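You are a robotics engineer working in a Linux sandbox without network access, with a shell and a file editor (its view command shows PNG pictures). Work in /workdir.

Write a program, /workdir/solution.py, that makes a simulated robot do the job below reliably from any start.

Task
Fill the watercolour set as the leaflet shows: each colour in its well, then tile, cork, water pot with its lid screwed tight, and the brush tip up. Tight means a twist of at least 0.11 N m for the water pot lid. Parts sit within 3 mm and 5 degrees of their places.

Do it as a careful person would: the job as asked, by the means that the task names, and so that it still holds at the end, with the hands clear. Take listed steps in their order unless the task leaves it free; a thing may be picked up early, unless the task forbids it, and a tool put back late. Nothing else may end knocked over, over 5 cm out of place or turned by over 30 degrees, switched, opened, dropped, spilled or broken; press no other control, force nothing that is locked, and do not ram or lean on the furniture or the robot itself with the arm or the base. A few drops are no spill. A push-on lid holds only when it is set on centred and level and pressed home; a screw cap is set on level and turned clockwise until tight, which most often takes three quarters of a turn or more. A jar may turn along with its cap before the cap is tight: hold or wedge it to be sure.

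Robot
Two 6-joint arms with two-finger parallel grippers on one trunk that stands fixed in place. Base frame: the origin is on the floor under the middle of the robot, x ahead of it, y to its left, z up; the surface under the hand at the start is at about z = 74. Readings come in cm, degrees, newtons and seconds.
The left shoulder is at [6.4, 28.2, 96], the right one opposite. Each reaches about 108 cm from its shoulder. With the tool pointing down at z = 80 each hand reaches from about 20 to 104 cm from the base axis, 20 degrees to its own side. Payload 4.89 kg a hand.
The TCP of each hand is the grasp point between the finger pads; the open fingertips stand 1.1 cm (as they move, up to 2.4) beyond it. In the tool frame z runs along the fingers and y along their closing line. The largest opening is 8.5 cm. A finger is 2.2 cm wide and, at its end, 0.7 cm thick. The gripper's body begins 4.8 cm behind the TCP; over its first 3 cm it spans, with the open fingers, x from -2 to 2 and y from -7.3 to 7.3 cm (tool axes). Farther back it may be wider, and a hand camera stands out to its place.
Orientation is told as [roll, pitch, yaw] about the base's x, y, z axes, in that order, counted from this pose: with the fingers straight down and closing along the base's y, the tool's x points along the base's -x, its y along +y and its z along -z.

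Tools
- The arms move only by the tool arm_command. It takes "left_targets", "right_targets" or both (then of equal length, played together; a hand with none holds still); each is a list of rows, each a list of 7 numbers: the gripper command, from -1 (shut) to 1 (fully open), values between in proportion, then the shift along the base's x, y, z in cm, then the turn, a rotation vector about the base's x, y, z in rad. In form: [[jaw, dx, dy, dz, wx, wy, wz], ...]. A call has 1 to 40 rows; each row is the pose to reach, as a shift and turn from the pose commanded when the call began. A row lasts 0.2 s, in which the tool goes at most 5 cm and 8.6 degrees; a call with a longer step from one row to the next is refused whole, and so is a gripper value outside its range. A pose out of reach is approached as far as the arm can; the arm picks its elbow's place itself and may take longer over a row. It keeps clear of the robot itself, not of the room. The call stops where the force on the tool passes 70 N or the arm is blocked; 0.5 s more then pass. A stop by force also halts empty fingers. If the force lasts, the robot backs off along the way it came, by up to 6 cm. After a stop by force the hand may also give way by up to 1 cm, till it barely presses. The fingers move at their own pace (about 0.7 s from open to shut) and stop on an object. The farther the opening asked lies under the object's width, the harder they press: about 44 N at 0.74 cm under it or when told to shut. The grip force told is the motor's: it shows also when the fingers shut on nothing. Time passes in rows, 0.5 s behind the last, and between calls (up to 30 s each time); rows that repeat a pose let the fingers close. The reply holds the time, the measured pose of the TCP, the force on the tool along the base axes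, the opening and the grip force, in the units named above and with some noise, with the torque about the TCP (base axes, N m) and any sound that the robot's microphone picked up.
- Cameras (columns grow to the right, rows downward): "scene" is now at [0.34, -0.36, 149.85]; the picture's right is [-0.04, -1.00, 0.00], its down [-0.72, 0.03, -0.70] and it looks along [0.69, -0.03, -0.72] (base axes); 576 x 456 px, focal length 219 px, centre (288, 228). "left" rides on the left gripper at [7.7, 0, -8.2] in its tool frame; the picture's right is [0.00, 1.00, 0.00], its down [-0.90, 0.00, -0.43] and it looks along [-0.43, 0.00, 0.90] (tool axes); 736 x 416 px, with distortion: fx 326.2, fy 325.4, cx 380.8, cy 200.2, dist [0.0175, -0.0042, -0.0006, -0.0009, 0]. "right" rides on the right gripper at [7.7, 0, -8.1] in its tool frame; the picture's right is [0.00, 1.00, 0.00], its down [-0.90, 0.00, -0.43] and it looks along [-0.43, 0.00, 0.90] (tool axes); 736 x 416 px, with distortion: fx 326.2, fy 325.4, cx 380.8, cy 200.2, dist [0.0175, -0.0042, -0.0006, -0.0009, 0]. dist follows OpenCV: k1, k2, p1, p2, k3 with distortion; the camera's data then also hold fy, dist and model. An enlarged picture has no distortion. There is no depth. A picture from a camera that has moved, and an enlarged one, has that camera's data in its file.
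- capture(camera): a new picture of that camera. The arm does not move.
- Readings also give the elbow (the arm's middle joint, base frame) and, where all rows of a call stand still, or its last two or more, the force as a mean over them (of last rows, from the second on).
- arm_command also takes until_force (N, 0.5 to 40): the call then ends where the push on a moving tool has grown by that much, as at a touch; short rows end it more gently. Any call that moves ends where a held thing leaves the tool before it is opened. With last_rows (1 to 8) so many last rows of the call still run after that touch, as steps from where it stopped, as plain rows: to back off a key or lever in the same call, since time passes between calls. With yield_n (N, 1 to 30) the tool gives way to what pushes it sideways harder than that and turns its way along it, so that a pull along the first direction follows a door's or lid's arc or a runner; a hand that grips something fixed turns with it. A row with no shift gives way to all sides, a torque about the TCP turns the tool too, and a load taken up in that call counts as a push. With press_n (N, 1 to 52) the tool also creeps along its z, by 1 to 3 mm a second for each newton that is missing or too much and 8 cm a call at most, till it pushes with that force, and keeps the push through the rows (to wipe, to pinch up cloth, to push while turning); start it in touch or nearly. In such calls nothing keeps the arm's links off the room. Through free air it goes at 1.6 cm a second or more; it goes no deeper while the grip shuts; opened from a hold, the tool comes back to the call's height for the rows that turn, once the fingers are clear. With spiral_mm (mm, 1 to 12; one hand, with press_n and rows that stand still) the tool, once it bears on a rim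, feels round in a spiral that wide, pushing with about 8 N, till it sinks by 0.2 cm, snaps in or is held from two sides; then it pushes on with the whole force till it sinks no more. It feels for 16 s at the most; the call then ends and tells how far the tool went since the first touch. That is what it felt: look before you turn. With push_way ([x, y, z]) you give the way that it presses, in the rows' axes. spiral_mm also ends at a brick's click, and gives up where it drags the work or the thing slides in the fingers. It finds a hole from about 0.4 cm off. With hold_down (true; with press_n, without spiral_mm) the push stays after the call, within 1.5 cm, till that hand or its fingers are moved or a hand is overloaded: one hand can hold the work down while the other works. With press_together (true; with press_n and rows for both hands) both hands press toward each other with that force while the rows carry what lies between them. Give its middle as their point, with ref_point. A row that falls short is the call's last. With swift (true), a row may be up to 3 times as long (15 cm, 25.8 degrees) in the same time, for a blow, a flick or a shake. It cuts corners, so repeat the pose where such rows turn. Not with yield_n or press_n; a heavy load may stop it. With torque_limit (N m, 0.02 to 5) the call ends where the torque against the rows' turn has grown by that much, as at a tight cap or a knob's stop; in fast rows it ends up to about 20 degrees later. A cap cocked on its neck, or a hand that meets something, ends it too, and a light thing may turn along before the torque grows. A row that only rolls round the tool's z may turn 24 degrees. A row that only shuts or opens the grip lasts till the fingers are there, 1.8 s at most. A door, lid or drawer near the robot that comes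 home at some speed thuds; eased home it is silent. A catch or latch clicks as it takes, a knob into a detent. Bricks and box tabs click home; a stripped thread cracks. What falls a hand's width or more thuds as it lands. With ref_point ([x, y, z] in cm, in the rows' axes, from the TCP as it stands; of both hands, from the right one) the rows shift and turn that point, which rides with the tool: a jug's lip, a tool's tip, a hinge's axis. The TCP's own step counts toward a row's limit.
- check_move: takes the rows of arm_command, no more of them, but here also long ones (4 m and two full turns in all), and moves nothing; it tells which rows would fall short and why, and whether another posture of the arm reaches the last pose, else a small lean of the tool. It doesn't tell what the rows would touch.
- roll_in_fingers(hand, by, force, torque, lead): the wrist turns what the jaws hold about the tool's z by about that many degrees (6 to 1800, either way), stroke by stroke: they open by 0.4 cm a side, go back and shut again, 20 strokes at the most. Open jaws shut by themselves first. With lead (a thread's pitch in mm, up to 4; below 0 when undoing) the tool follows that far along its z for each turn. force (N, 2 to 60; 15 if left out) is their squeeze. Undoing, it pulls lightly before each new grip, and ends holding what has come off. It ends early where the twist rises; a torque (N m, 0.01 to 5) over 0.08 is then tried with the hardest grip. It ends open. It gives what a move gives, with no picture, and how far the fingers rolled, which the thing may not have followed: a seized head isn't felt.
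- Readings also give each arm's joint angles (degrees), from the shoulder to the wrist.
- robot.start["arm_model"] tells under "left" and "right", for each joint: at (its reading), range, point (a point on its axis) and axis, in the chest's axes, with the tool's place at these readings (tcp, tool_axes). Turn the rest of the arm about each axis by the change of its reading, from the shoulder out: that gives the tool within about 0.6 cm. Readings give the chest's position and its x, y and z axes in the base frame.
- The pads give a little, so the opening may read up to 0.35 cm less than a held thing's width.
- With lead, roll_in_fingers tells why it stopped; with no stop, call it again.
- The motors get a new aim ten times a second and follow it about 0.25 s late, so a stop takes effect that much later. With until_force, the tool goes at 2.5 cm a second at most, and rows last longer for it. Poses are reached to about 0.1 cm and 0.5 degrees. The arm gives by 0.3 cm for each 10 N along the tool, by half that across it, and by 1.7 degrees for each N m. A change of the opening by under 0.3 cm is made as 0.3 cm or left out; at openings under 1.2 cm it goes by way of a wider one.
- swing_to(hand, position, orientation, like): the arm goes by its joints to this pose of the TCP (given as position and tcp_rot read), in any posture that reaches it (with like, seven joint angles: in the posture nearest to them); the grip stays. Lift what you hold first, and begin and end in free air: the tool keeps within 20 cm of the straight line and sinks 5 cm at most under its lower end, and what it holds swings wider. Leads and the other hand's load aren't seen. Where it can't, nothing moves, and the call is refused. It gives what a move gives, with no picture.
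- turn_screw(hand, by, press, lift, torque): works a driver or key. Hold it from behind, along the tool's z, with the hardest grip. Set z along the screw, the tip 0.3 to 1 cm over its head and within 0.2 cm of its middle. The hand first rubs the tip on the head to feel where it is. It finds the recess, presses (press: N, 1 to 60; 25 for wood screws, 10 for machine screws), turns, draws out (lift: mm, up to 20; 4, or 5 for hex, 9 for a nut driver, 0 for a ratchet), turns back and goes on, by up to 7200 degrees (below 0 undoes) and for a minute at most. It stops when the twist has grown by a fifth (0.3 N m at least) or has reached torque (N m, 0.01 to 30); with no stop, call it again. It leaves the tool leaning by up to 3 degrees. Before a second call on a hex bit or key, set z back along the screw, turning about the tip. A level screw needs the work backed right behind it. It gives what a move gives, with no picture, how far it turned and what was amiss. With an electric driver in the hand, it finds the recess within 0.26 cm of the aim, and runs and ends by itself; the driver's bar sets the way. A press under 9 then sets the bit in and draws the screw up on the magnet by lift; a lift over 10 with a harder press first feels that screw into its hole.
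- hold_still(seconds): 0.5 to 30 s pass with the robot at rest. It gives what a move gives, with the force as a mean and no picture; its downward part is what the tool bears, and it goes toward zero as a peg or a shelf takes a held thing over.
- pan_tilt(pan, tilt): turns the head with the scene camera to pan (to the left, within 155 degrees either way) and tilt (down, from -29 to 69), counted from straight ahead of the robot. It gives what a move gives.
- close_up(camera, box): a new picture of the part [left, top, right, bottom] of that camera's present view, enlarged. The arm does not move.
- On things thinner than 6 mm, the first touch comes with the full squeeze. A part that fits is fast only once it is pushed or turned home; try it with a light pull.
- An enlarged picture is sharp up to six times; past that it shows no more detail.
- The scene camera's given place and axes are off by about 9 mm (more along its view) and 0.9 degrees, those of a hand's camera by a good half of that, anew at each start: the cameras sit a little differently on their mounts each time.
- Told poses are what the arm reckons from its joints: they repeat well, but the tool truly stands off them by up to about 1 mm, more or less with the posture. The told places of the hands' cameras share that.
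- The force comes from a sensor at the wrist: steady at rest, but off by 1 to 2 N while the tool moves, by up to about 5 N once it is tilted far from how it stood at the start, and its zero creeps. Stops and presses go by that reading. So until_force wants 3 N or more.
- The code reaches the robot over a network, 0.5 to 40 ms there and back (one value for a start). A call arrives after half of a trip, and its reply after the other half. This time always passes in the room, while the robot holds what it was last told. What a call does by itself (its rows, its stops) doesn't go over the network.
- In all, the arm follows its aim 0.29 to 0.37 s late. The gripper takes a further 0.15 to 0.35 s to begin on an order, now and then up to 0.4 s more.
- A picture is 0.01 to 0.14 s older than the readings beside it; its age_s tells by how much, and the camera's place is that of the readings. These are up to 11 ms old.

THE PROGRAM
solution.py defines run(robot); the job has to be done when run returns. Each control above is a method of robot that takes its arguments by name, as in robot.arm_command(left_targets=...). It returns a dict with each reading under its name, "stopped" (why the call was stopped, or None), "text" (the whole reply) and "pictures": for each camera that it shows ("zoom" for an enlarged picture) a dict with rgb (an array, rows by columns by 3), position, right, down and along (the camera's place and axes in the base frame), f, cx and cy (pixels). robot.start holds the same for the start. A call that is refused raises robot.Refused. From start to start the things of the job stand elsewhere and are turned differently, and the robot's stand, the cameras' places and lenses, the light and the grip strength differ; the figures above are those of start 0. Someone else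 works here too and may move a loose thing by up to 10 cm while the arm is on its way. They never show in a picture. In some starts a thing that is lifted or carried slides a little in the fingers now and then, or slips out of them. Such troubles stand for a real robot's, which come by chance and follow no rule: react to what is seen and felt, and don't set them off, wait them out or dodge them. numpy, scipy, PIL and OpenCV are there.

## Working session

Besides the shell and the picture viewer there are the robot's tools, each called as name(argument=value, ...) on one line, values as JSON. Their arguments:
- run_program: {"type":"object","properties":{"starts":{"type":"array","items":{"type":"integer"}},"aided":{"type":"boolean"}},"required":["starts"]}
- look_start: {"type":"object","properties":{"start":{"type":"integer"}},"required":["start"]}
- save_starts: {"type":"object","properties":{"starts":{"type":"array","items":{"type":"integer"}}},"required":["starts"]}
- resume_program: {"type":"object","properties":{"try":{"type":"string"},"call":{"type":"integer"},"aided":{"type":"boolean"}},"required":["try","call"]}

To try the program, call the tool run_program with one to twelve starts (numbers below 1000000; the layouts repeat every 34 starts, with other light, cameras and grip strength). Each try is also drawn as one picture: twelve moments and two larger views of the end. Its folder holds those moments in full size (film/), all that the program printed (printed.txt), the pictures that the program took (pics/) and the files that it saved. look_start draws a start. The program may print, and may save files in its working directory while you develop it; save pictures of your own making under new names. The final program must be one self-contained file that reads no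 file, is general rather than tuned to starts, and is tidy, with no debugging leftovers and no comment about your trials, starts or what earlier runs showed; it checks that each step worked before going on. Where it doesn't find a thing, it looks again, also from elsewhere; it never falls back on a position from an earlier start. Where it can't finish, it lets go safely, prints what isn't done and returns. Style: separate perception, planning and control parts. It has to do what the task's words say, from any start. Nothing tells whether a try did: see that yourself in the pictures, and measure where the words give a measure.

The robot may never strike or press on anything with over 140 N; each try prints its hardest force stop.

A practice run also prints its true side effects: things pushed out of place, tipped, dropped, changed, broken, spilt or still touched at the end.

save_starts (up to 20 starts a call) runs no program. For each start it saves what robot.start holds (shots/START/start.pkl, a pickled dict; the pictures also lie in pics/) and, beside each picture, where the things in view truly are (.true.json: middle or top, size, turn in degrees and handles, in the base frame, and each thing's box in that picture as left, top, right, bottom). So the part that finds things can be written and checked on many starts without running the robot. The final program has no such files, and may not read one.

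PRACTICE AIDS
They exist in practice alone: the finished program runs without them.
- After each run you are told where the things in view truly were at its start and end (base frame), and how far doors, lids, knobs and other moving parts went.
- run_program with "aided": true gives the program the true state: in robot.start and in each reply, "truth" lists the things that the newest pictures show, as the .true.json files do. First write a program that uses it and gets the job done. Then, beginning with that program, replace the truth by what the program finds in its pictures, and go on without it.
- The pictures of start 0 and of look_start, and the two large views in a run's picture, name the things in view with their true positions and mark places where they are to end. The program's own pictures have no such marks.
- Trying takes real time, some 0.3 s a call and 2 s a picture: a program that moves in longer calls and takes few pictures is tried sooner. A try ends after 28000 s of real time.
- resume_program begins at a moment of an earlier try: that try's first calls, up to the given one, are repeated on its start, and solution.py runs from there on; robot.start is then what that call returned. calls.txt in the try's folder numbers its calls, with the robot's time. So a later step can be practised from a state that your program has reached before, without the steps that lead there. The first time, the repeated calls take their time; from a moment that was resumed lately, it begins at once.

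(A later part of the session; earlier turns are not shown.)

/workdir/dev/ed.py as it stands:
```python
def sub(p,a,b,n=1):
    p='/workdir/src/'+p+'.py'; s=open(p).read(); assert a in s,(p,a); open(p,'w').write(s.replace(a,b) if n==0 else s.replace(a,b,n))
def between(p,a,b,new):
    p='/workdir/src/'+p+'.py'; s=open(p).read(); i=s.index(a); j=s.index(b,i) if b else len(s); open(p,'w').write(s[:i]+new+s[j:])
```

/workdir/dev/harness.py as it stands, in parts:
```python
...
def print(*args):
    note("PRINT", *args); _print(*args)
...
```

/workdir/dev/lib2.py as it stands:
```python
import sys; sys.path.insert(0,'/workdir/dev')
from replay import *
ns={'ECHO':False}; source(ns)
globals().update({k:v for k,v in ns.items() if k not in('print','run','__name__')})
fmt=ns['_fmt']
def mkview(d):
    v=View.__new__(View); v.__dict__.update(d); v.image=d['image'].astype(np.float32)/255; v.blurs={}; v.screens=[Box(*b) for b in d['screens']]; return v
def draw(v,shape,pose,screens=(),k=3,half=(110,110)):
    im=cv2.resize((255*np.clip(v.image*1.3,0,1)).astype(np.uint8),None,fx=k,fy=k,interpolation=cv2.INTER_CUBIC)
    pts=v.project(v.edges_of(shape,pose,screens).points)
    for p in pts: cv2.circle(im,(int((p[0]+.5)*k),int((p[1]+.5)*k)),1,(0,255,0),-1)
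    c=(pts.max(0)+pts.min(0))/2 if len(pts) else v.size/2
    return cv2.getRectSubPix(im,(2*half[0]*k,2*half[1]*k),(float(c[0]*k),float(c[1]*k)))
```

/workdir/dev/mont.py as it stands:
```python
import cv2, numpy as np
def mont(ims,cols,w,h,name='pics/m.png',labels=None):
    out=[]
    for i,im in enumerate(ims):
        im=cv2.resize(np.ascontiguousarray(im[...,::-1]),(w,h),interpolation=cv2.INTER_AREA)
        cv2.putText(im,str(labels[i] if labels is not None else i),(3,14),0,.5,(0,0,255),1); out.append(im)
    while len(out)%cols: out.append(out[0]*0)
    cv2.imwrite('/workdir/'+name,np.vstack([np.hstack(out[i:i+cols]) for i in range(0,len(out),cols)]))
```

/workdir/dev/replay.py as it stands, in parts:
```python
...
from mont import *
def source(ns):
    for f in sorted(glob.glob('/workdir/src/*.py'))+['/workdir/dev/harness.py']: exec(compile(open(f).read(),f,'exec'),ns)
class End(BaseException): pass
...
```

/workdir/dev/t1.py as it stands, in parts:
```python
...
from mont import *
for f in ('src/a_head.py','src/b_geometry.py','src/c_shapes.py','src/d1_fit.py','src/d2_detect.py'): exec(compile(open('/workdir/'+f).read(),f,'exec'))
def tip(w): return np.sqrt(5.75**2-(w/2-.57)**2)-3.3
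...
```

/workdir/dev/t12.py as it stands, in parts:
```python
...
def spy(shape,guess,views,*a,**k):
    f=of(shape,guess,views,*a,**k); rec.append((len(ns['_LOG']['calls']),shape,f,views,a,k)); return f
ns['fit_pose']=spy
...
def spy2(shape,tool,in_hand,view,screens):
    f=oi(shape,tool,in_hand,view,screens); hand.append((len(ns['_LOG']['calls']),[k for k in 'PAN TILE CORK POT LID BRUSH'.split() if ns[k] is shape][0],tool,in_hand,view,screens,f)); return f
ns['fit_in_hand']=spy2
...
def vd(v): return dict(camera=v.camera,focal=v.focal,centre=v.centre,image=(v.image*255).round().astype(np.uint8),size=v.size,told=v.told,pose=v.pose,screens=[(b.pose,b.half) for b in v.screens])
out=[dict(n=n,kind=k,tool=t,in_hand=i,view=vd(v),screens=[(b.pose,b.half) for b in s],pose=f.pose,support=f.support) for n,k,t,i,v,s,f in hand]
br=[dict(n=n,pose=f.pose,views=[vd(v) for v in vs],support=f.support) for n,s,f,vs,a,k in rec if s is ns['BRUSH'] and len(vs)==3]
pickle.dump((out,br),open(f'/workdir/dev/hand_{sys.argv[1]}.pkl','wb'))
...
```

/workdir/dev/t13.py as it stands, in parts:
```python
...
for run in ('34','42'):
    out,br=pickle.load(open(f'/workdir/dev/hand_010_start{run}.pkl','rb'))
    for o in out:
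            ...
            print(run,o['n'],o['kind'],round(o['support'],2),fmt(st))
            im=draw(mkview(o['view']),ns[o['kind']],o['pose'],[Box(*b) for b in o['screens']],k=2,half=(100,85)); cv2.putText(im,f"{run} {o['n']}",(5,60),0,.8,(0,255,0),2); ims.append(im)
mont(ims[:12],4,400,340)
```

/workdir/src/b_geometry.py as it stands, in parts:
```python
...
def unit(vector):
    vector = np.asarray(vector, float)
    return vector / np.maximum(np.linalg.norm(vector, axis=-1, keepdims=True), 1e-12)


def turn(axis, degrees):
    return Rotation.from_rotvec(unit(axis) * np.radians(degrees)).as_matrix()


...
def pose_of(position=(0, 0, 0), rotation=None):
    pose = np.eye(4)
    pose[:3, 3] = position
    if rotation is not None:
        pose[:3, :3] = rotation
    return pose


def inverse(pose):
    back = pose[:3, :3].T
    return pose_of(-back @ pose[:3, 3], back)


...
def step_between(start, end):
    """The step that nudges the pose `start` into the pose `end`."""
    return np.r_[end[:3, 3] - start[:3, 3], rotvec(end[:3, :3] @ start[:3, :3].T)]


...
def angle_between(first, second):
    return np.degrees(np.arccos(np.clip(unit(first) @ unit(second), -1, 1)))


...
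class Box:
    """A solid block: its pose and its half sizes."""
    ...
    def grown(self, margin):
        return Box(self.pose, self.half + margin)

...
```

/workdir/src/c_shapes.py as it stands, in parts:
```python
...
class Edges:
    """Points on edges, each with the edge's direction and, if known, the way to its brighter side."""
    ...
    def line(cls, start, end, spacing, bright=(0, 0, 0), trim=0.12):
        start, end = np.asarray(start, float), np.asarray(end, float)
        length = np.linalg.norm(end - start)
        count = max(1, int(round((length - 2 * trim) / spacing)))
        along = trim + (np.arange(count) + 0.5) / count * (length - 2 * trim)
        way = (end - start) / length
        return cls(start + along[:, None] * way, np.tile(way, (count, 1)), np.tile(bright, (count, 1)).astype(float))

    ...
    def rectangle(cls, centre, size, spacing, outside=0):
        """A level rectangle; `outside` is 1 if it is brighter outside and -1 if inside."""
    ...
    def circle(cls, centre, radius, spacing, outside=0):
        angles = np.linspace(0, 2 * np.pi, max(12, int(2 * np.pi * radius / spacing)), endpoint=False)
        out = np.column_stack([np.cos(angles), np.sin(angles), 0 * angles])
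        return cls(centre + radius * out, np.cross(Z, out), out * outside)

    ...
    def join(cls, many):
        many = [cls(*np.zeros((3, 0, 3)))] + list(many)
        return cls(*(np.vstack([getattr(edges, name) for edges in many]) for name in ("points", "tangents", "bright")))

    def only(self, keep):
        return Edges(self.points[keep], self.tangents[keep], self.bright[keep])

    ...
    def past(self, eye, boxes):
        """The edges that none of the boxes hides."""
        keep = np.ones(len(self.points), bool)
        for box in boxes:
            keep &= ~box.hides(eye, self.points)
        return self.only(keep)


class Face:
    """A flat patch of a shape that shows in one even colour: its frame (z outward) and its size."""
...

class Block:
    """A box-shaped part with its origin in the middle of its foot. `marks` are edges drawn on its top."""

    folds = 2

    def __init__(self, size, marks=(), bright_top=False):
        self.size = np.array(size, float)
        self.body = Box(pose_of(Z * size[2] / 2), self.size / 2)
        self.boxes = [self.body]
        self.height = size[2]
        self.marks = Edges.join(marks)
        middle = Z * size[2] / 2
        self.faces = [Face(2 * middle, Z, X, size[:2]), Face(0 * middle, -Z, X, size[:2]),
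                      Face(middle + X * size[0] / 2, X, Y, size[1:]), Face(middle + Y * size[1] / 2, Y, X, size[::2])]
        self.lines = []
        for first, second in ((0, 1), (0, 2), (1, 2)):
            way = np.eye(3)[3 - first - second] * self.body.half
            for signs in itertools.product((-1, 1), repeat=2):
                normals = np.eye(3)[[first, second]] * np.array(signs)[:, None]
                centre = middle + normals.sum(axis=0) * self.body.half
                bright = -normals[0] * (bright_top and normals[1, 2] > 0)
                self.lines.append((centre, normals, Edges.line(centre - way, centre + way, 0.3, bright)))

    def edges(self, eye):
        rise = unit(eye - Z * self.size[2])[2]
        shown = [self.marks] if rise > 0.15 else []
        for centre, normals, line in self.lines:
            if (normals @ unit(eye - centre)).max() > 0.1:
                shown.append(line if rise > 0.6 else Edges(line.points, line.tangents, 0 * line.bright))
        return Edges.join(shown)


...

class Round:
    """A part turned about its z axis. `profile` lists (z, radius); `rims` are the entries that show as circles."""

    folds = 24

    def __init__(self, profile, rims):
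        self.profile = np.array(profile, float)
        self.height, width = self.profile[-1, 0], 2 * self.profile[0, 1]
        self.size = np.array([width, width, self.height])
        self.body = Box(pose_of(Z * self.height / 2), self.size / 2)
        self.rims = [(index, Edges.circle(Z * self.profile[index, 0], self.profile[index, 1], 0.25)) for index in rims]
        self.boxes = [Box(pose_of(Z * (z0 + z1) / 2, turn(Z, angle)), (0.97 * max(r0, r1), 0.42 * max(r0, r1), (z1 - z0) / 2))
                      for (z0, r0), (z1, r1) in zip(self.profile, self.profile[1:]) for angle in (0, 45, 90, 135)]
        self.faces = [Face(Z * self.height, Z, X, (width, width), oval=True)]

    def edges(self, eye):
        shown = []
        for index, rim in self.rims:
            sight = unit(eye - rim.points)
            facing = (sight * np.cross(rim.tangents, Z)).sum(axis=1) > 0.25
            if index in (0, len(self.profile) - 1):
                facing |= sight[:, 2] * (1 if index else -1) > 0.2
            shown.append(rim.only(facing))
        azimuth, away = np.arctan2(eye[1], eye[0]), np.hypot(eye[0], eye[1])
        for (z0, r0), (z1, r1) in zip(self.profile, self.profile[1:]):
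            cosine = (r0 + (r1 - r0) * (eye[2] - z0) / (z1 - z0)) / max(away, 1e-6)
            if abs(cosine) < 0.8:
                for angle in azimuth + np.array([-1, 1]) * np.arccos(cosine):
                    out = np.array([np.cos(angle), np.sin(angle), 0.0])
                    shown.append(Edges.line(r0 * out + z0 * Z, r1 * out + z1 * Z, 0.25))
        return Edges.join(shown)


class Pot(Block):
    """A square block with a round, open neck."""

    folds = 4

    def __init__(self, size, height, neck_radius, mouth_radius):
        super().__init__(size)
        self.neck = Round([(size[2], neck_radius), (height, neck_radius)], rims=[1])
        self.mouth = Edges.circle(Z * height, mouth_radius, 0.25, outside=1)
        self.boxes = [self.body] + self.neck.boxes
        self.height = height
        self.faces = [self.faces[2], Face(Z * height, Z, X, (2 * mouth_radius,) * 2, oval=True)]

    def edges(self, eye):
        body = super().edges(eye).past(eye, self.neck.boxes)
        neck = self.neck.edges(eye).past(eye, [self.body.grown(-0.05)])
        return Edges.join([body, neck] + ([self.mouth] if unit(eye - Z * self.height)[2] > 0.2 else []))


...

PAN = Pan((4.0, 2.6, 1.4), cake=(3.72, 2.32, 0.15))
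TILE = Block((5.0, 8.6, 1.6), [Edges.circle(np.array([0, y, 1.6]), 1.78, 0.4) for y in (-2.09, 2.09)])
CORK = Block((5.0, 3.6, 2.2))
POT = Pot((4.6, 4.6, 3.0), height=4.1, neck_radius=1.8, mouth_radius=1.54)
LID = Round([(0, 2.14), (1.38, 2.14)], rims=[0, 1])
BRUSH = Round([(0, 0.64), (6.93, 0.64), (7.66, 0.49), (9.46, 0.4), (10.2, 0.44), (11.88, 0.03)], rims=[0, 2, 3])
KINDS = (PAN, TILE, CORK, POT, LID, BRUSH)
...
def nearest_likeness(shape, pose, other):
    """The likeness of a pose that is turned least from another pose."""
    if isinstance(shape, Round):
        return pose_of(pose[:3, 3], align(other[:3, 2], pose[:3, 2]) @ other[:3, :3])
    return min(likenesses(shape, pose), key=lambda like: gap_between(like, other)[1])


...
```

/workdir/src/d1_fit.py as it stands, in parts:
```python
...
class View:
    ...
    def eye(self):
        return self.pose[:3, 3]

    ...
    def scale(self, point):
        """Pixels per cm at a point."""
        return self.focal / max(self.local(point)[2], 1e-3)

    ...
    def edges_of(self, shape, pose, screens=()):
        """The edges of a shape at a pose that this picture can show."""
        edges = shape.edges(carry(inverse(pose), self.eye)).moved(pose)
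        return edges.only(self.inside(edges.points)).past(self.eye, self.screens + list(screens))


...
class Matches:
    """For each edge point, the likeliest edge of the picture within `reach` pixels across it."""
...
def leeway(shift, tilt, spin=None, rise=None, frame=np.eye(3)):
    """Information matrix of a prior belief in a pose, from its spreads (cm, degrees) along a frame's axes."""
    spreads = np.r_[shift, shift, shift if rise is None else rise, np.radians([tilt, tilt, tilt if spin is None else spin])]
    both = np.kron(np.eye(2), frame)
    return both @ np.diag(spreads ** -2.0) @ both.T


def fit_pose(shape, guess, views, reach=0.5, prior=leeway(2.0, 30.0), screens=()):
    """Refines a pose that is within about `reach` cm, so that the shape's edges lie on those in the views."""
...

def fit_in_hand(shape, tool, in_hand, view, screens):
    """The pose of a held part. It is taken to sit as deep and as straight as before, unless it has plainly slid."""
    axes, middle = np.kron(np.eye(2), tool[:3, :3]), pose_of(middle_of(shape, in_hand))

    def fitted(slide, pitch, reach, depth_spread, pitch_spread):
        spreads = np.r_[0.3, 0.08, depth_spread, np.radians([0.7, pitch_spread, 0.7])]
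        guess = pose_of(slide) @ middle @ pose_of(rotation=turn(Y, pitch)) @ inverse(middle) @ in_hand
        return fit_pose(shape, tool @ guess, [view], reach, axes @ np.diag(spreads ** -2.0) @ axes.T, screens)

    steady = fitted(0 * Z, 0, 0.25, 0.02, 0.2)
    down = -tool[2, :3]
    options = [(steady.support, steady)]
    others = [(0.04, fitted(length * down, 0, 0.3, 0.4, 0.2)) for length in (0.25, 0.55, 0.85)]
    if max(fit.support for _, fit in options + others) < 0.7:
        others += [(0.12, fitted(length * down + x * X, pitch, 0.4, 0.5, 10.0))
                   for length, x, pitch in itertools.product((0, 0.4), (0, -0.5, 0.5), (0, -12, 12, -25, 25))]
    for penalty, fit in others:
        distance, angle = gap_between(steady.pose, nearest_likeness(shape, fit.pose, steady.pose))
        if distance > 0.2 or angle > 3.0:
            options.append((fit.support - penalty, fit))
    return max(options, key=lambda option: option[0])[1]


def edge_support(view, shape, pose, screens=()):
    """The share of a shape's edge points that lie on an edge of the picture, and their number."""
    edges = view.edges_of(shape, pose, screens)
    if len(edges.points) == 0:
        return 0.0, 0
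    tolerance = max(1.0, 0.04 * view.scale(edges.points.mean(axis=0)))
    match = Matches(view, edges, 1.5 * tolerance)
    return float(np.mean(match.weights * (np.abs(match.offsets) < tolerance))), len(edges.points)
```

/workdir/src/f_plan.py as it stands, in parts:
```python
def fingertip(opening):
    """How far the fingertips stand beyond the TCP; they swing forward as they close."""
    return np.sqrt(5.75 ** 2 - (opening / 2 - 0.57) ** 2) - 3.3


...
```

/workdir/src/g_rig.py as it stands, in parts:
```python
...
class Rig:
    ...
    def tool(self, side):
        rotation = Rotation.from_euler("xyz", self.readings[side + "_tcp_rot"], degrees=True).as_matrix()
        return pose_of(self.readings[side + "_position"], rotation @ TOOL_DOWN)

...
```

View /workdir/pics/m.png

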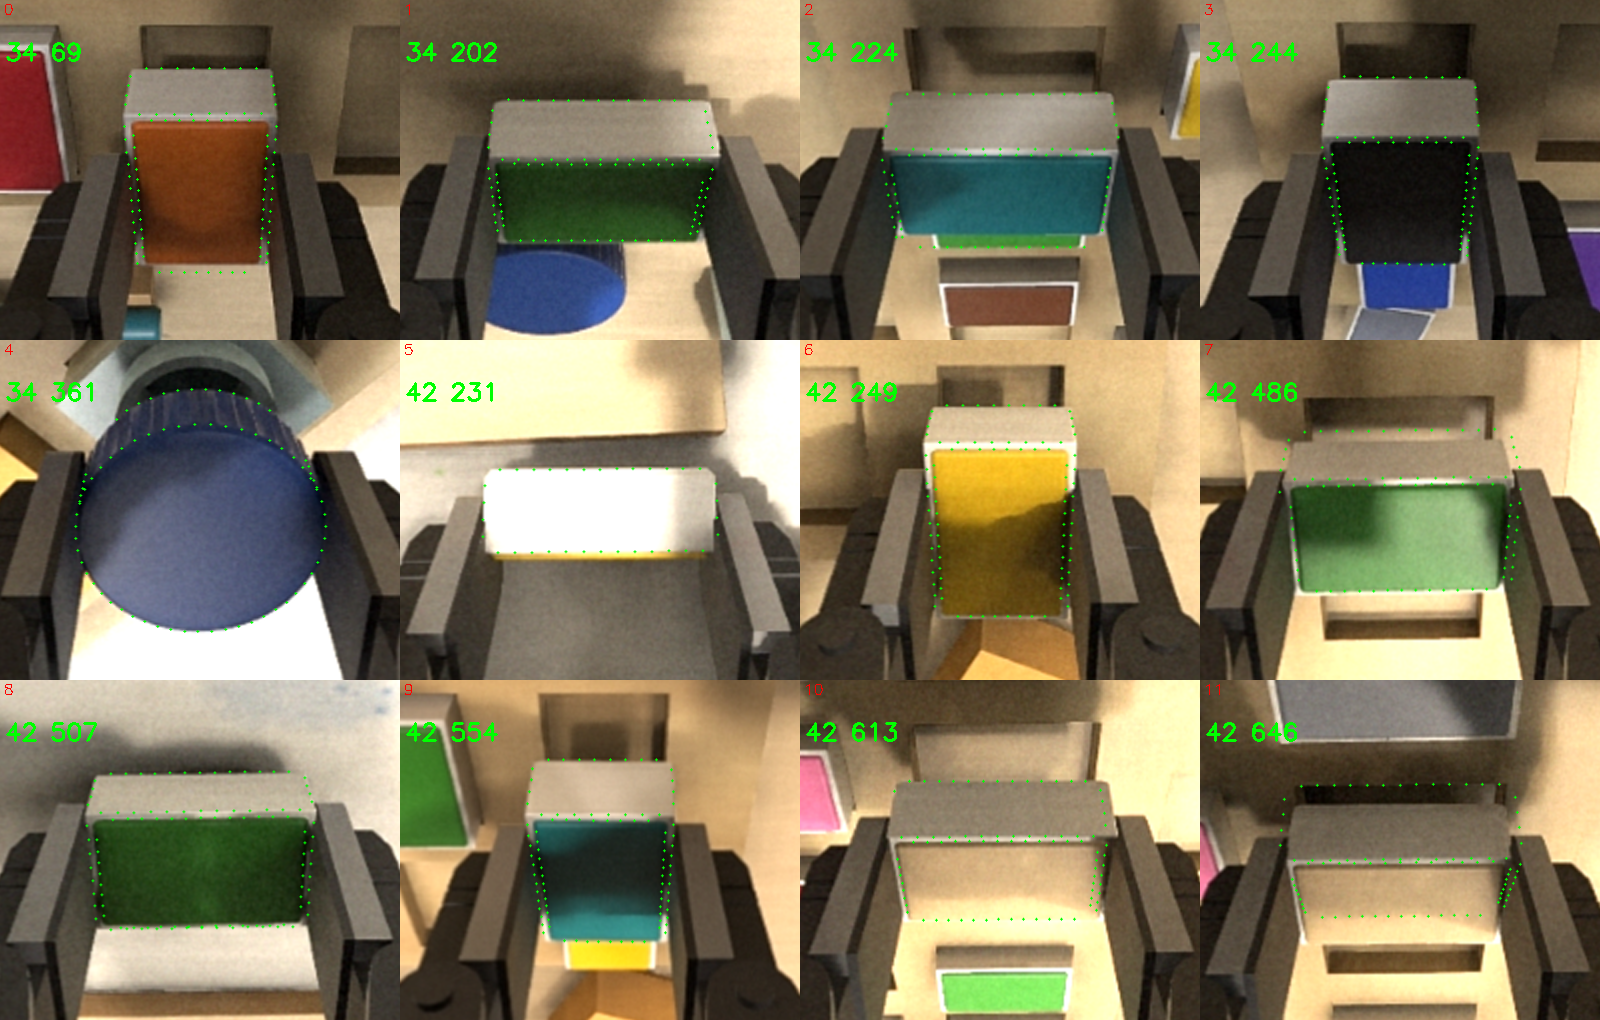

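```bash
cd /workdir && cp -r src src_bak_010 && cat > /tmp/e1.py <<'EOF'
exec(open('/workdir/dev/ed.py').read())
between('c_shapes','class Round:','class Pot(Block):','''class Round:
    """A part turned about its z axis. `profile` lists (z, radius); `seams` are the entries where its shade changes."""

    folds = 24

    def __init__(self, profile, seams):
        self.profile, self.seams = np.array(profile, float), seams
        self.height, width = self.profile[-1, 0], 2 * self.profile[0, 1]
        self.size = np.array([width, width, self.height])
        self.body = Box(pose_of(Z * self.height / 2), self.size / 2)
        self.rings = [Edges.circle(Z * z, radius, min(0.25, radius / 4)) for z, radius in self.profile]
        self.boxes = [Box(pose_of(Z * (z0 + z1) / 2, turn(Z, angle)), (0.97 * radius, 0.42 * radius, (z1 - z0) / 2))
                      for (z0, r0), (z1, r1) in zip(self.profile, self.profile[1:])
                      for radius in [max(r0, r1)] for angle in (0, 45, 90, 135)]
        self.faces = [Face(Z * self.height, Z, X, (width, width), oval=True)]
        rises = np.diff(self.profile, axis=0)
        self.normals = np.vstack([(0, -1), unit(rises * (1, -1)), (0, 1)])

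    def edges(self, eye):
        shown = []
        for index, ring in enumerate(self.rings):
            sight = unit(eye - ring.points)
            outward = (sight * np.cross(ring.tangents, Z)).sum(axis=1)
            below, above = self.normals[index:index + 2] @ np.array([outward, sight[:, 2]])
            shown.append(ring.only((np.maximum(below, above) > 0.12) & ((below * above < 0) | (index in self.seams))))
        azimuth, away = np.arctan2(eye[1], eye[0]), np.hypot(eye[0], eye[1])
        for (z0, r0), (z1, r1) in zip(self.profile, self.profile[1:]):
            cosine = (r0 + (r1 - r0) * (eye[2] - z0) / (z1 - z0)) / max(away, 1e-6)
            if abs(cosine) < 0.8:
                for angle in azimuth + np.array([-1, 1]) * np.arccos(cosine):
                    out = np.array([np.cos(angle), np.sin(angle), 0.0])
                    shown.append(Edges.line(r0 * out + z0 * Z, r1 * out + z1 * Z, 0.25))
        return Edges.join(shown)


''')
sub('c_shapes','(height, neck_radius)], rims=[1])','(height, neck_radius)], seams=[1])')
sub('c_shapes','''        neck = self.neck.edges(eye).past(eye, [self.body.grown(-0.05)])
''','''        neck = self.neck.edges(eye)
        neck = neck.only(neck.points[:, 2] > self.size[2] + 0.05).past(eye, [self.body.grown(-0.05)])
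''')
sub('c_shapes','(1.38, 2.14)], rims=[0, 1])','(1.38, 2.14)], seams=[0, 1])')
sub('c_shapes','(7.66, 0.49), (9.46, 0.4), (10.2, 0.44), (11.88, 0.03)], rims=[0, 2, 3])','(7.66, 0.47), (9.46, 0.39), (10.2, 0.45), (11.88, 0.07)], seams=[0, 2, 3])')
sub('c_shapes','TILE = Block((5.0, 8.6, 1.6), [Edges.circle(np.array([0, y, 1.6]), 1.78, 0.4) for y in (-2.09, 2.09)])','TILE = Block((5.0, 8.6, 1.6))')
sub('c_shapes','''    """A box-shaped part with its origin in the middle of its foot. `marks` are edges drawn on its top."""''','''    """A box-shaped part with its origin in the middle of its foot."""''')
sub('c_shapes','def __init__(self, size, marks=(), bright_top=False):','def __init__(self, size, bright_top=False):')
sub('c_shapes','''        self.marks = Edges.join(marks)
        middle''','''        middle''')
sub('c_shapes','shown = [self.marks] if rise > 0.15 else []','shown = []')
between('d1_fit','def fit_in_hand(','def edge_support(','''class HeldFit:
    """Fits of a part between the pads in one picture. The pads let it shift and pitch, but hardly anything else."""

    def __init__(self, shape, tool, in_hand, width, view, screens):
        self.shape, self.tool, self.in_hand, self.view, self.screens = shape, tool, in_hand, view, screens
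        self.pivot = pose_of(Z * (fingertip(width) - 0.6))

    def near(self, shift, pitch, reach, way, spreads):
        """A fit from a shifted, pitched guess. The spreads hold along a way (cm), across it (cm) and for the pitch."""
        guess = self.tool @ pose_of(shift) @ self.pivot @ pose_of(rotation=turn(Y, pitch)) @ inverse(self.pivot) @ self.in_hand
        axes = self.tool[:3, :3] @ np.column_stack([way, Y, np.cross(way, Y)])
        change = np.kron(np.eye(2), axes.T)
        change[:3, 3:] = axes.T @ np.cross(np.eye(3), (self.tool @ self.pivot - guess)[:3, 3]).T
        change /= np.r_[spreads[0], 0.06, spreads[1], np.radians([0.5, spreads[2], 0.5])][:, None]
        return fit_pose(self.shape, guess, [self.view], reach, change.T @ change, self.screens)

    def fresh(self):
        """The part has just been gripped where it rests, so its height is known."""
        return self.near(0 * Z, 0, 0.15, fall_in(self.tool), (0.03, 0.15, 0.5))

    def carried(self, falls):
        """The part sits as before, or it has slid down along one of the ways in `falls`."""
        options = [(0.0, self.near(0 * Z, 0, 0.08, falls[-1], (0.04, 0.02, 0.3)))]
        options += [(0.05 + 0.06 * length, self.near(length * fall, 0, 0.12, fall, (0.08, 0.03, 2.5)))
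                    for fall in falls for length in np.arange(0.15, 1.0, 0.13)]
        return max(options, key=lambda option: option[1].support - option[0])[1]

    def upset(self):
        """The part may have shifted and pitched any way."""
        guesses = itertools.product((0, -0.5, 0.5), (0, 0.45), (0, -12, 12, -25, 25))
        fits = [self.near(x * X + z * Z, pitch, 0.35, Z, (0.4, 0.4, 8.0)) for x, z, pitch in guesses]
        return max(fits, key=lambda fit: fit.support)


def fall_in(tool):
    """The way, in the tool frame, along which a held part would slide down."""
    return unit(-tool[2, :3] * (1, 0, 1))


''')
EOF
python3 /tmp/e1.py && cat > dev/t14.py <<'EOF'
from lib2 import *
import time
ims=[]
for run in ('34','42'):
    out,br=pickle.load(open(f'/workdir/dev/hand_010_start{run}.pkl','rb'))
    last=-10
    for o in out:
        shape=ns[o['kind']]; v=mkview(o['view']); tool=o['tool']; sc=[Box(*b) for b in o['screens']]
        first=o['n']>last+8 or (run,o['n'])==('34',419); last=o['n']
        if first: ih=o['in_hand']; print()
        w=abs(ih[1,:3])@shape.size if not isinstance(shape,Round) else shape.size[0]
        H=HeldFit(shape,tool,ih,w,v,sc); t=time.time()
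        if first: f=H.fresh(); fall=fall_in(tool)
        else:
            now=fall_in(tool); f=H.carried([now] if angle_between(now,fall)<8 else [fall,unit(fall+now),now]); fall=now
        new=nearest_likeness(shape,inverse(tool)@f.pose,ih); st=step_between(ih,new); ih=new
        big=np.linalg.norm(st[:3])>.12
        print((f"{run} {o['kind']} " if first else '')+f"{o['n']}:{f.support:.2f}"+(f"[{st[0]*10:.1f} {st[2]*10:.1f} {np.degrees(st[4]):.0f}d]" if big or first else ''),end=' ')
        if big or f.support<.55:
            im=draw(v,shape,f.pose,sc,k=2,half=(100,85)); cv2.putText(im,f"{run} {o['n']}",(5,60),0,.8,(0,255,0),2); ims.append(im)
mont(ims[:16],4,400,340)
EOF
cd dev && python3 t14.py
```

```text
34 PAN 46:0.54[0.4 0.1 0d] 48:0.63 50:0.73 
34 PAN 67:0.63[0.2 0.0 0d] 69:0.84[1.2 3.0 3d] 71:0.85 
34 PAN 86:0.61[0.0 -0.0 -0d] 88:0.79 90:0.79 
34 PAN 106:0.77[0.4 -0.1 0d] 108:0.73 110:0.68 
34 PAN 125:0.80[0.2 0.0 0d] 
34 PAN 150:0.73[-0.3 -0.1 -0d] 152:0.65 154:0.66 
34 PAN 170:0.89[0.2 0.1 0d] 172:0.67 174:0.72 
34 PAN 202:0.48[-0.2 0.1 0d] 204:0.79 206:0.75 
34 PAN 222:0.70[-1.5 0.3 -0d] 224:0.65 226:0.80 
34 PAN 242:0.72[-0.5 0.1 0d] 244:0.71[1.4 3.6 1d] 246:0.73 
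34 PAN 262:0.70[0.1 -0.0 -0d] 264:0.65 266:0.64 
34 PAN 281:0.60[-0.9 -0.0 0d] 283:0.76 285:0.89 
34 TILE 301:0.79[-0.1 -0.3 0d] 303:0.83 305:0.88 
34 CORK 320:0.79[-0.7 0.1 0d] 322:0.80 324:0.75 
34 POT 340:0.76[0.1 -0.1 0d] 342:0.74 344:0.74 
34 LID 359:0.77[-0.3 -0.1 -0d] 361:0.47 363:0.49 367:0.39 
34 LID 389:0.86[0.1 -0.1 -0d] 391:0.83 393:0.84 397:0.76 
34 LID 419:0.86[0.3 0.1 -0d] 421:0.79 423:0.82 
34 BRUSH 455:0.68[0.1 -0.8 -0d] 457:0.72 459:0.74 463:0.73 465:0.75 467:0.74 
34 BRUSH 491:0.70[-0.7 -0.0 -0d] 493:0.76 495:0.78 
42 PAN 49:0.70[0.0 -0.0 0d] 51:0.56 53:0.67 
42 PAN 231:0.23[0.2 0.2 0d] 234:0.32 
42 PAN 247:0.64[-0.8 0.0 -0d] 249:0.67 251:0.67 
42 PAN 266:0.74[-0.3 0.1 0d] 268:0.75 270:0.78 
42 PAN 285:0.63[-0.4 -0.0 0d] 287:0.71 289:0.72 
42 PAN 304:0.73[-0.6 -0.1 -0d] 306:0.67 308:0.66 
42 PAN 484:0.62[-0.7 0.0 0d] 486:0.57 488:0.65 492:0.76 494:0.64 498:0.66 500:0.67 504:0.78 507:0.55 
42 PAN 532:0.62[-0.4 -0.2 -0d] 534:0.65 536:0.65 
42 PAN 552:0.83[-0.5 0.1 0d] 554:0.70 556:0.69 
42 PAN 573:0.80[-0.8 0.0 -0d] 575:0.82 577:0.79 
42 PAN 592:0.68[-0.5 0.0 -0d] 594:0.75 596:0.67 
42 PAN 611:0.46[-0.7 0.3 0d] 613:0.73 615:0.57 
42 PAN 642:0.54[-1.2 0.1 0d] 644:0.62 646:0.55 648:0.64 650:0.61 652:0.65 
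42 PAN 679:0.79[-1.3 0.4 -0d] 681:0.66 683:0.69 
42 TILE 700:0.85[0.1 0.2 -0d] 
```

View /workdir/pics/m.png

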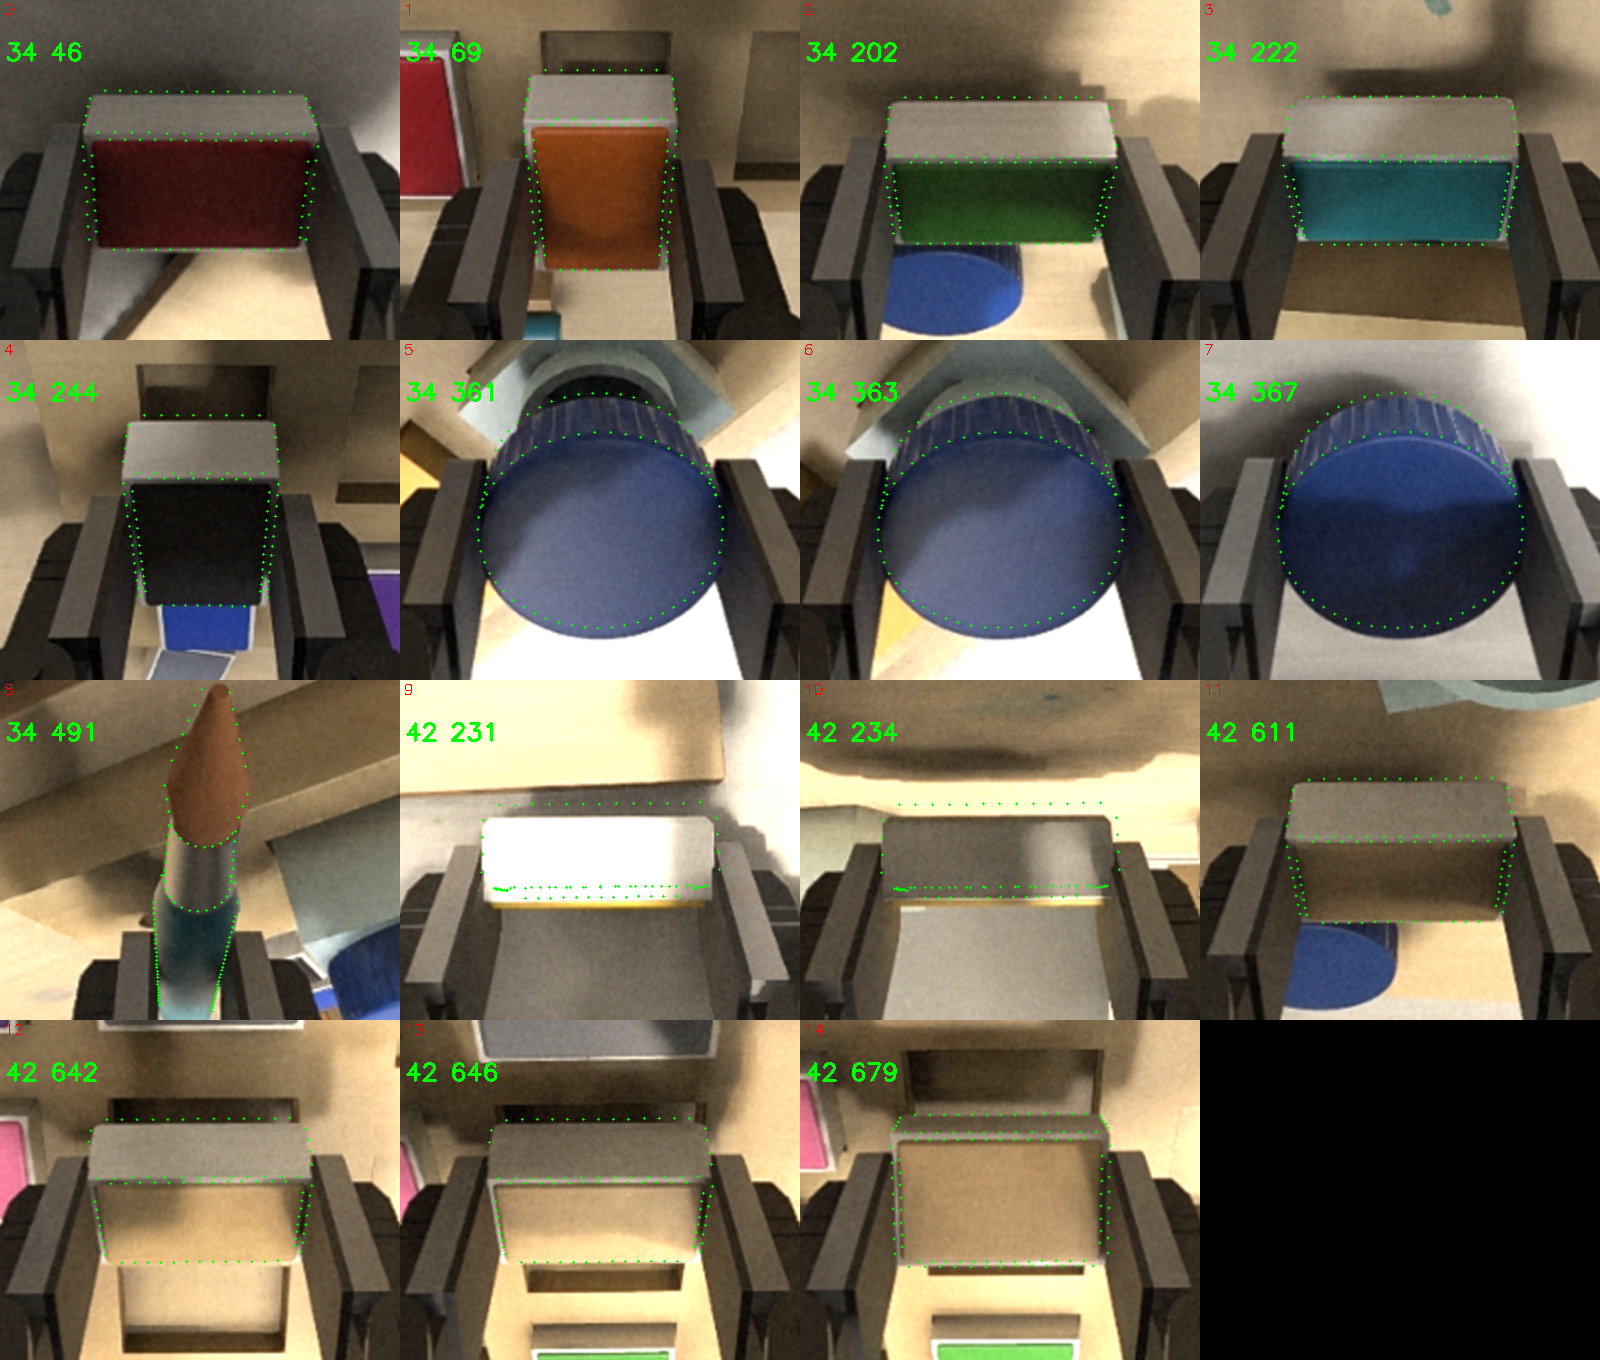

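```bash
cd /workdir && sed -i "s#def source(ns):#def source(ns,d='src'):#; s#glob.glob('/workdir/src/\*.py')#glob.glob(f'/workdir/{d}/*.py')#" dev/replay.py && sed -i "s#source(ns)#source(ns,sys.argv[3])#; s#for n,s,f,vs,a,k in rec if s is ns\['BRUSH'\] and len(vs)==3\]#for n,s,f,vs,a,k in rec if len(vs)==3]#; s#br=\[dict(n=n,#br=[dict(n=n,kind=ns['_KIND'][id(s)].upper(),#" dev/t12.py && (python3 dev/t12.py 010_start34 510 src_bak_010 | tail -1 & python3 dev/t12.py 010_start42 700 src_bak_010 | tail -1; wait)
cat > /tmp/e2.py <<'EOF'
exec(open('/workdir/dev/ed.py').read())
between('c_shapes','class Block:','class Round:','''def rounded_edge(corner, normals, radius, eye):
    """The shift from a sharp edge between two faces to the line that shows when the edge is rounded."""
    first, second = normals @ (eye - corner)
    weights = (abs(second), abs(first)) if first * second < 0 else (1, 1)
    return radius * (unit(weights @ normals) - normals.sum(axis=0))


class Block:
    """A box-shaped part with rounded edges and its origin in the middle of its foot."""

    folds = 2

    def __init__(self, size, rounding, bright_top=False):
        self.size, self.rounding = np.array(size, float), rounding
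        self.body = Box(pose_of(Z * size[2] / 2), self.size / 2)
        self.boxes = [self.body]
        self.height = size[2]
        middle = Z * size[2] / 2
        self.faces = [Face(2 * middle, Z, X, size[:2]), Face(0 * middle, -Z, X, size[:2]),
                      Face(middle + X * size[0] / 2, X, Y, size[1:]), Face(middle + Y * size[1] / 2, Y, X, size[::2])]
        self.lines = []
        for first, second in ((0, 1), (0, 2), (1, 2)):
            way = np.eye(3)[3 - first - second] * self.body.half
            for signs in itertools.product((-1, 1), repeat=2):
                normals = np.eye(3)[[first, second]] * np.array(signs)[:, None]
                centre = middle + normals.sum(axis=0) * self.body.half
                bright = -normals[0] * (bright_top and normals[1, 2] > 0)
                self.lines.append((centre, normals, Edges.line(centre - way, centre + way, 0.3, bright)))

    def edges(self, eye):
        steep = unit(eye - Z * self.size[2])[2] > 0.6
        return Edges.join(
            Edges(line.points + rounded_edge(centre, normals, self.rounding, eye), line.tangents, steep * line.bright)
            for centre, normals, line in self.lines if (normals @ unit(eye - centre)).max() > 0.1)


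class Pan(Block):
    """A white box with a slightly raised cake of paint."""

    def __init__(self, size, rounding, cake, cake_rounding):
        super().__init__(size, rounding, bright_top=True)
        self.height, self.cake_rounding = size[2] + cake[2], cake_rounding
        self.cake = Box(pose_of(Z * (size[2] + cake[2] / 2)), np.array(cake) / 2)
        self.boxes = [Box(pose_of(Z * self.height / 2), (size[0] / 2, size[1] / 2, self.height / 2))]
        self.faces[0] = Face(Z * self.height, Z, X, cake[:2])
        self.rim = Edges.rectangle(Z * size[2], (self.size[:2] + cake[:2]) / 2, 0.2)
        self.cake_sides = []
        for axis, sign in itertools.product((0, 1), (-1, 1)):
            out, way = np.eye(3)[axis] * sign, np.eye(3)[1 - axis] * cake[1 - axis] / 2
            foot = out * cake[axis] / 2 + Z * size[2]
            self.cake_sides.append((out, foot, Edges.line(foot - way, foot + way, 0.25, trim=0.2)))

    def edges(self, eye):
        shown = [super().edges(eye).past(eye, [self.cake])]
        rise = Z * (self.height - self.size[2])
        for out, foot, line in self.cake_sides if eye[2] > self.height else ():
            sight = unit(eye - foot)
            outward = out - sight * (sight @ out)
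            lift = rise + rounded_edge(foot + rise, np.array([out, Z]), self.cake_rounding, eye) if sight @ out < 0 else 0
            shown.append(Edges(line.points + lift, line.tangents, line.bright + outward))
        return Edges.join(shown)


''')
sub('c_shapes','''    def __init__(self, size, height, neck_radius, mouth_radius):
        super().__init__(size)''','''    def __init__(self, size, rounding, height, neck_radius, mouth_radius):
        super().__init__(size, rounding)''')
sub('c_shapes','PAN = Pan((4.0, 2.6, 1.4), cake=(3.72, 2.32, 0.15))','PAN = Pan((4.0, 2.6, 1.4), 0.1, cake=(3.72, 2.32, 0.15), cake_rounding=0.08)')
sub('c_shapes','Block((5.0, 8.6, 1.6))','Block((5.0, 8.6, 1.6), 0.1)')
sub('c_shapes','Block((5.0, 3.6, 2.2))','Block((5.0, 3.6, 2.2), 0.1)')
sub('c_shapes','Pot((4.6, 4.6, 3.0), height','Pot((4.6, 4.6, 3.0), 0.1, height')
EOF
python3 /tmp/e2.py; cat > dev/t15.py <<'EOF'
from lib2 import *
data={}
for run in ('34','42'):
    out,br=pickle.load(open(f'/workdir/dev/hand_010_start{run}.pkl','rb'))
    for b in br:
        if b['support']>.7: data.setdefault(b['kind'],[]).append(([mkview(v) for v in b['views']],b['pose']))
def ev(shape,items):
    r=[]
    for vs,p in items:
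        f=fit_pose(shape,p,vs,.1)
        for v in vs:
            e=v.edges_of(shape,f.pose); s=v.scale(e.points.mean(0)); m=Matches(v,e,max(2,.1*s))
            r.append(np.mean(m.weights*np.exp(-(m.offsets/s/.03)**2)))
    return np.mean(r)
def climb(make,p,items,step):
    p=np.array(p,float); best=ev(make(p),items); print('start',round(best,3))
    for it in range(3):
        for i in range(len(p)):
            for s in (step,-step):
                while True:
                    q=p.copy(); q[i]+=s
                    if q[i]<0: break
                    v=ev(make(q),items)
                    if v>best+.001: best,p=v,q
                    else: break
        step*=.6
    print(p.round(3),round(best,3),flush=True)
if sys.argv[1]=='a':
    climb(lambda p:Pan((4,2.6,p[5]),p[0],(4-2*p[1],2.6-2*p[2],p[3]),p[4]),[.05,.14,.14,.15,.05,1.4],data['PAN'][::2],.03)
else:
    climb(lambda p:Block((5,8.6,p[1]),p[0]),[.05,1.6],data['TILE'],.04)
    climb(lambda p:Block((5,3.6,p[1]),p[0]),[.05,2.2],data['CORK'],.04)
    climb(lambda p:Pot((4.6,4.6,3),*p),[.05,4.1,1.8,1.54],data['POT'],.03)
    climb(lambda p:Round([(0,p[0]),(p[1],p[2])],[0,1]),[2.14,1.38,2.14],data['LID'],.03)
    climb(lambda p:Round([(0,p[0]),(p[1],p[0]),(p[2],p[3]),(p[4],p[5]),(p[6],p[7]),(p[8],p[9])],[0,2,3]),[.64,6.93,7.66,.47,9.46,.39,10.2,.45,11.88,.07],data['BRUSH'],.04)
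EOF
cd dev; (python3 t15.py a > /tmp/a.txt & python3 t15.py b; wait; cat /tmp/a.txt)
```

```text
Traceback (most recent call last):
Traceback (most recent call last):
  File "/workdir/dev/t15.py", line 6, in <module>
    if b['support']>.7: data.setdefault(b['kind'],[]).append(([mkview(v) for v in b['views']],b['pose']))
                                        ~^^^^^^^^
KeyError: 'kind'
  File "/workdir/dev/t15.py", line 6, in <module>
    if b['support']>.7: data.setdefault(b['kind'],[]).append(([mkview(v) for v in b['views']],b['pose']))
                                        ~^^^^^^^^
KeyError: 'kind'
```

```bash
cd /workdir && grep -n "br=\|source" dev/t12.py dev/replay.py; python3 dev/t12.py 010_start34 510 src_bak_010 2>&1 | tail -3
```

```text
dev/t12.py:3:ns={'ECHO':False}; source(ns,sys.argv[3])
dev/t12.py:17:br=[dict(n=n,kind=ns['_KIND'][id(s)].upper(),pose=f.pose,views=[vd(v) for v in vs],support=f.support) for n,s,f,vs,a,k in rec if len(vs)==3]
dev/replay.py:5:def source(ns,d='src'):
dev/replay.py:36:    ns={'ECHO':True}; source(ns)
brush: the part doesn't sit in its place; looking again
The set is filled.
63 20
```

```bash
cd /workdir && (python3 dev/t12.py 010_start42 700 src_bak_010 2>&1 | tail -1); cd dev; (python3 t15.py a > /tmp/a.txt & python3 t15.py b; wait; cat /tmp/a.txt)
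```

```text
Traceback (most recent call last):
  File "/workdir/dev/t15.py", line 4, in <module>
    out,br=pickle.load(open(f'/workdir/dev/hand_010_start{run}.pkl','rb'))
           ~~~~~~~~~~~^^^^^^^^^^^^^^^^^^^^^^^^^^^^^^^^^^^^^^^^^^^^^^^^^^^^
EOFError: Ran out of input
Traceback (most recent call last):
  File "/workdir/dev/t15.py", line 4, in <module>
    out,br=pickle.load(open(f'/workdir/dev/hand_010_start{run}.pkl','rb'))
           ~~~~~~~~~~~^^^^^^^^^^^^^^^^^^^^^^^^^^^^^^^^^^^^^^^^^^^^^^^^^^^^
EOFError: Ran out of input
```

```bash
cd /workdir && free -m | head -2; sed -i "s#f=of(shape,guess,views,\*a,\*\*k); rec.append((len(ns\['_LOG'\]\['calls'\]),shape,f,views,a,k)); return f#f=of(shape,guess,views,*a,**k)\n    if len(views)==3: rec.append((len(ns['_LOG']['calls']),shape,f,[vd(v) for v in views],a,k))\n    return f#; s#tool,in_hand,view,screens,f)); return f#tool,in_hand,vd(view),screens,f)); return f#; s#view=vd(v),screens#view=v,screens#; s#views=\[vd(v) for v in vs\]#views=vs#" dev/t12.py && python3 - <<'EOF'
s=open('/workdir/dev/t12.py').read().split('\n')
d=[l for l in s if l.startswith('def vd')]; s=[l for l in s if not l.startswith('def vd')]
open('/workdir/dev/t12.py','w').write('\n'.join(s[:3]+d+s[3:]))
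EOF
(python3 dev/t12.py 010_start42 700 src_bak_010 2>&1 | tail -1); cd dev; python3 t15.py a;  python3 t15.py b
```

```text
               total        used        free      shared  buff/cache   available
Mem:            3984         519        3242          13         441        3464
51 15
start 0.759
[0.05  0.14  0.129 0.09  0.061 1.34 ] 0.826
start 0.694
[0.01  1.496] 0.761
start 0.802
[0.012 2.114] 0.834
start 0.761
[2.000e-03 4.100e+00 1.800e+00 1.529e+00] 0.821
start 0.787
[2.14 1.32 2.14] 0.804
start 0.549
[ 0.61   6.94   7.66   0.496  9.46   0.404 10.12   0.45  11.8    0.056] 0.663
```

```bash
cd /workdir && cat > /tmp/e3.py <<'EOF'
exec(open('/workdir/dev/ed.py').read())
between('c_shapes','def rounded_edge(','class Block:','''def bevelled(corner, normals, bevel, eye):
    """The shift from the sharp edge between two faces to the line that shows when that edge is bevelled."""
    facing = normals @ (eye - corner)
    if facing.min() > 0:
        return -bevel * normals.mean(axis=0)
    return -bevel * normals[facing.argmax() if facing.sum() > 0 else facing.argmin()]


''')
sub('c_shapes','''"""A box-shaped part with rounded edges and its origin in the middle of its foot."""''','''"""A box-shaped part with its origin in the middle of its foot. `bevels` are those of its foot, sides and top."""''')
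sub('c_shapes','''    def __init__(self, size, rounding, bright_top=False):
        self.size, self.rounding = np.array(size, float), rounding''','''    def __init__(self, size, bevels, bright_top=False):
        self.size = np.array(size, float)''')
sub('c_shapes','''                self.lines.append((centre, normals, Edges.line(centre - way, centre + way, 0.3, bright)))''','''                bevel = bevels[int(normals[1, 2]) + 1]
                self.lines.append((centre, normals, bevel, Edges.line(centre - way, centre + way, 0.3, bright)))''')
sub('c_shapes','''            Edges(line.points + rounded_edge(centre, normals, self.rounding, eye), line.tangents, steep * line.bright)
            for centre, normals, line in''','''            Edges(line.points + bevelled(centre, normals, bevel, eye), line.tangents, steep * line.bright)
            for centre, normals, bevel, line in''')
sub('c_shapes','''size, rounding, cake, cake_rounding):
        super().__init__(size, rounding, bright_top=True)
        self.height, self.cake_rounding = size[2] + cake[2], cake_rounding''','''size, bevels, cake, cake_bevel):
        super().__init__(size, bevels, bright_top=True)
        self.height, self.cake_bevel = size[2] + cake[2], cake_bevel''')
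sub('c_shapes','rounded_edge(foot + rise, np.array([out, Z]), self.cake_rounding, eye)','bevelled(foot + rise, np.array([out, Z]), self.cake_bevel, eye)')
sub('c_shapes','''size, rounding, height, neck_radius, mouth_radius):
        super().__init__(size, rounding)''','''size, bevels, height, neck_radius, mouth_radius):
        super().__init__(size, bevels)''')
sub('c_shapes','1.4), 0.1, cake=(3.72, 2.32, 0.15), cake_rounding=0.08)','1.4), (0.1, 0.0, 0.0), cake=(3.72, 2.32, 0.15), cake_bevel=0.04)')
sub('c_shapes','1.6), 0.1)','1.6), (0.1, 0.0, 0.0))')
sub('c_shapes','2.2), 0.1)','2.2), (0.1, 0.0, 0.0))')
sub('c_shapes','3.0), 0.1, height','3.0), (0.1, 0.0, 0.0), height')
EOF
python3 /tmp/e3.py; python3 - <<'EOF'
s=open('/workdir/dev/t15.py').read()
s=s[:s.index("if sys.argv[1]")].replace("def ev(","""    last=-10
    for o in out:
        if o['support']>.6 and o['kind']!='BRUSH' and o['n']%2==0 or o['n'] in (491,495) and run=='34': data.setdefault(o['kind'],[]).append(([mkview(o['view'])],o['pose']))
def ev(""").replace("f=fit_pose(shape,p,vs,.1)","f=fit_pose(shape,p,vs,.1,leeway(2.,30.) if len(vs)>1 else leeway(.1,.5,rise=.05))")
s+='''if sys.argv[1]=='a':
    climb(lambda p:Pan((4,2.6,1.4),p[:3],(4-2*p[3],2.6-2*p[3],p[4]),p[5]),[.1,.03,.03,.14,.12,.04],data['PAN'][::2],.03)
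else:
    climb(lambda p:Block((5,8.6,1.6),p),[.1,.04,.04],data['TILE'],.04)
    climb(lambda p:Block((5,3.6,2.2),p),[.1,.04,.04],data['CORK'],.04)
    climb(lambda p:Pot((4.6,4.6,3),p[:3],*p[3:]),[.1,.03,.03,4.1,1.8,1.54],data['POT'],.03)
    climb(lambda p:Round([(0,p[0]),(p[1],p[2])],[0,1]),[2.14,1.38,2.14],data['LID'],.03)
    climb(lambda p:Round([(0,p[10]),(p[11],p[0]),(p[1],p[0]),(p[2],p[3]),(p[4],p[5]),(p[6],p[7]),(p[8],p[9])],[0,3,4]),[.62,6.93,7.66,.49,9.46,.4,10.15,.45,11.85,.06,.5,.15],data['BRUSH'],.04)
'''
open('/workdir/dev/t15.py','w').write(s)
EOF
cd dev; python3 t15.py a;  python3 t15.py b
```

```text
start 0.742
[0.1   0.03  0.03  0.14  0.131 0.051] 0.745
start 0.677
[0.006 0.    0.   ] 0.737
start 0.708
[0.26  0.016 0.01 ] 0.818
start 0.77
[0.142 0.    0.    4.1   1.8   1.54 ] 0.831
start 0.787
[2.14 1.32 2.14] 0.804
start 0.627
[ 0.62   6.986  7.646  0.49   9.446  0.4   10.174  0.45  11.65   0.06
  0.46   0.15 ] 0.705
```

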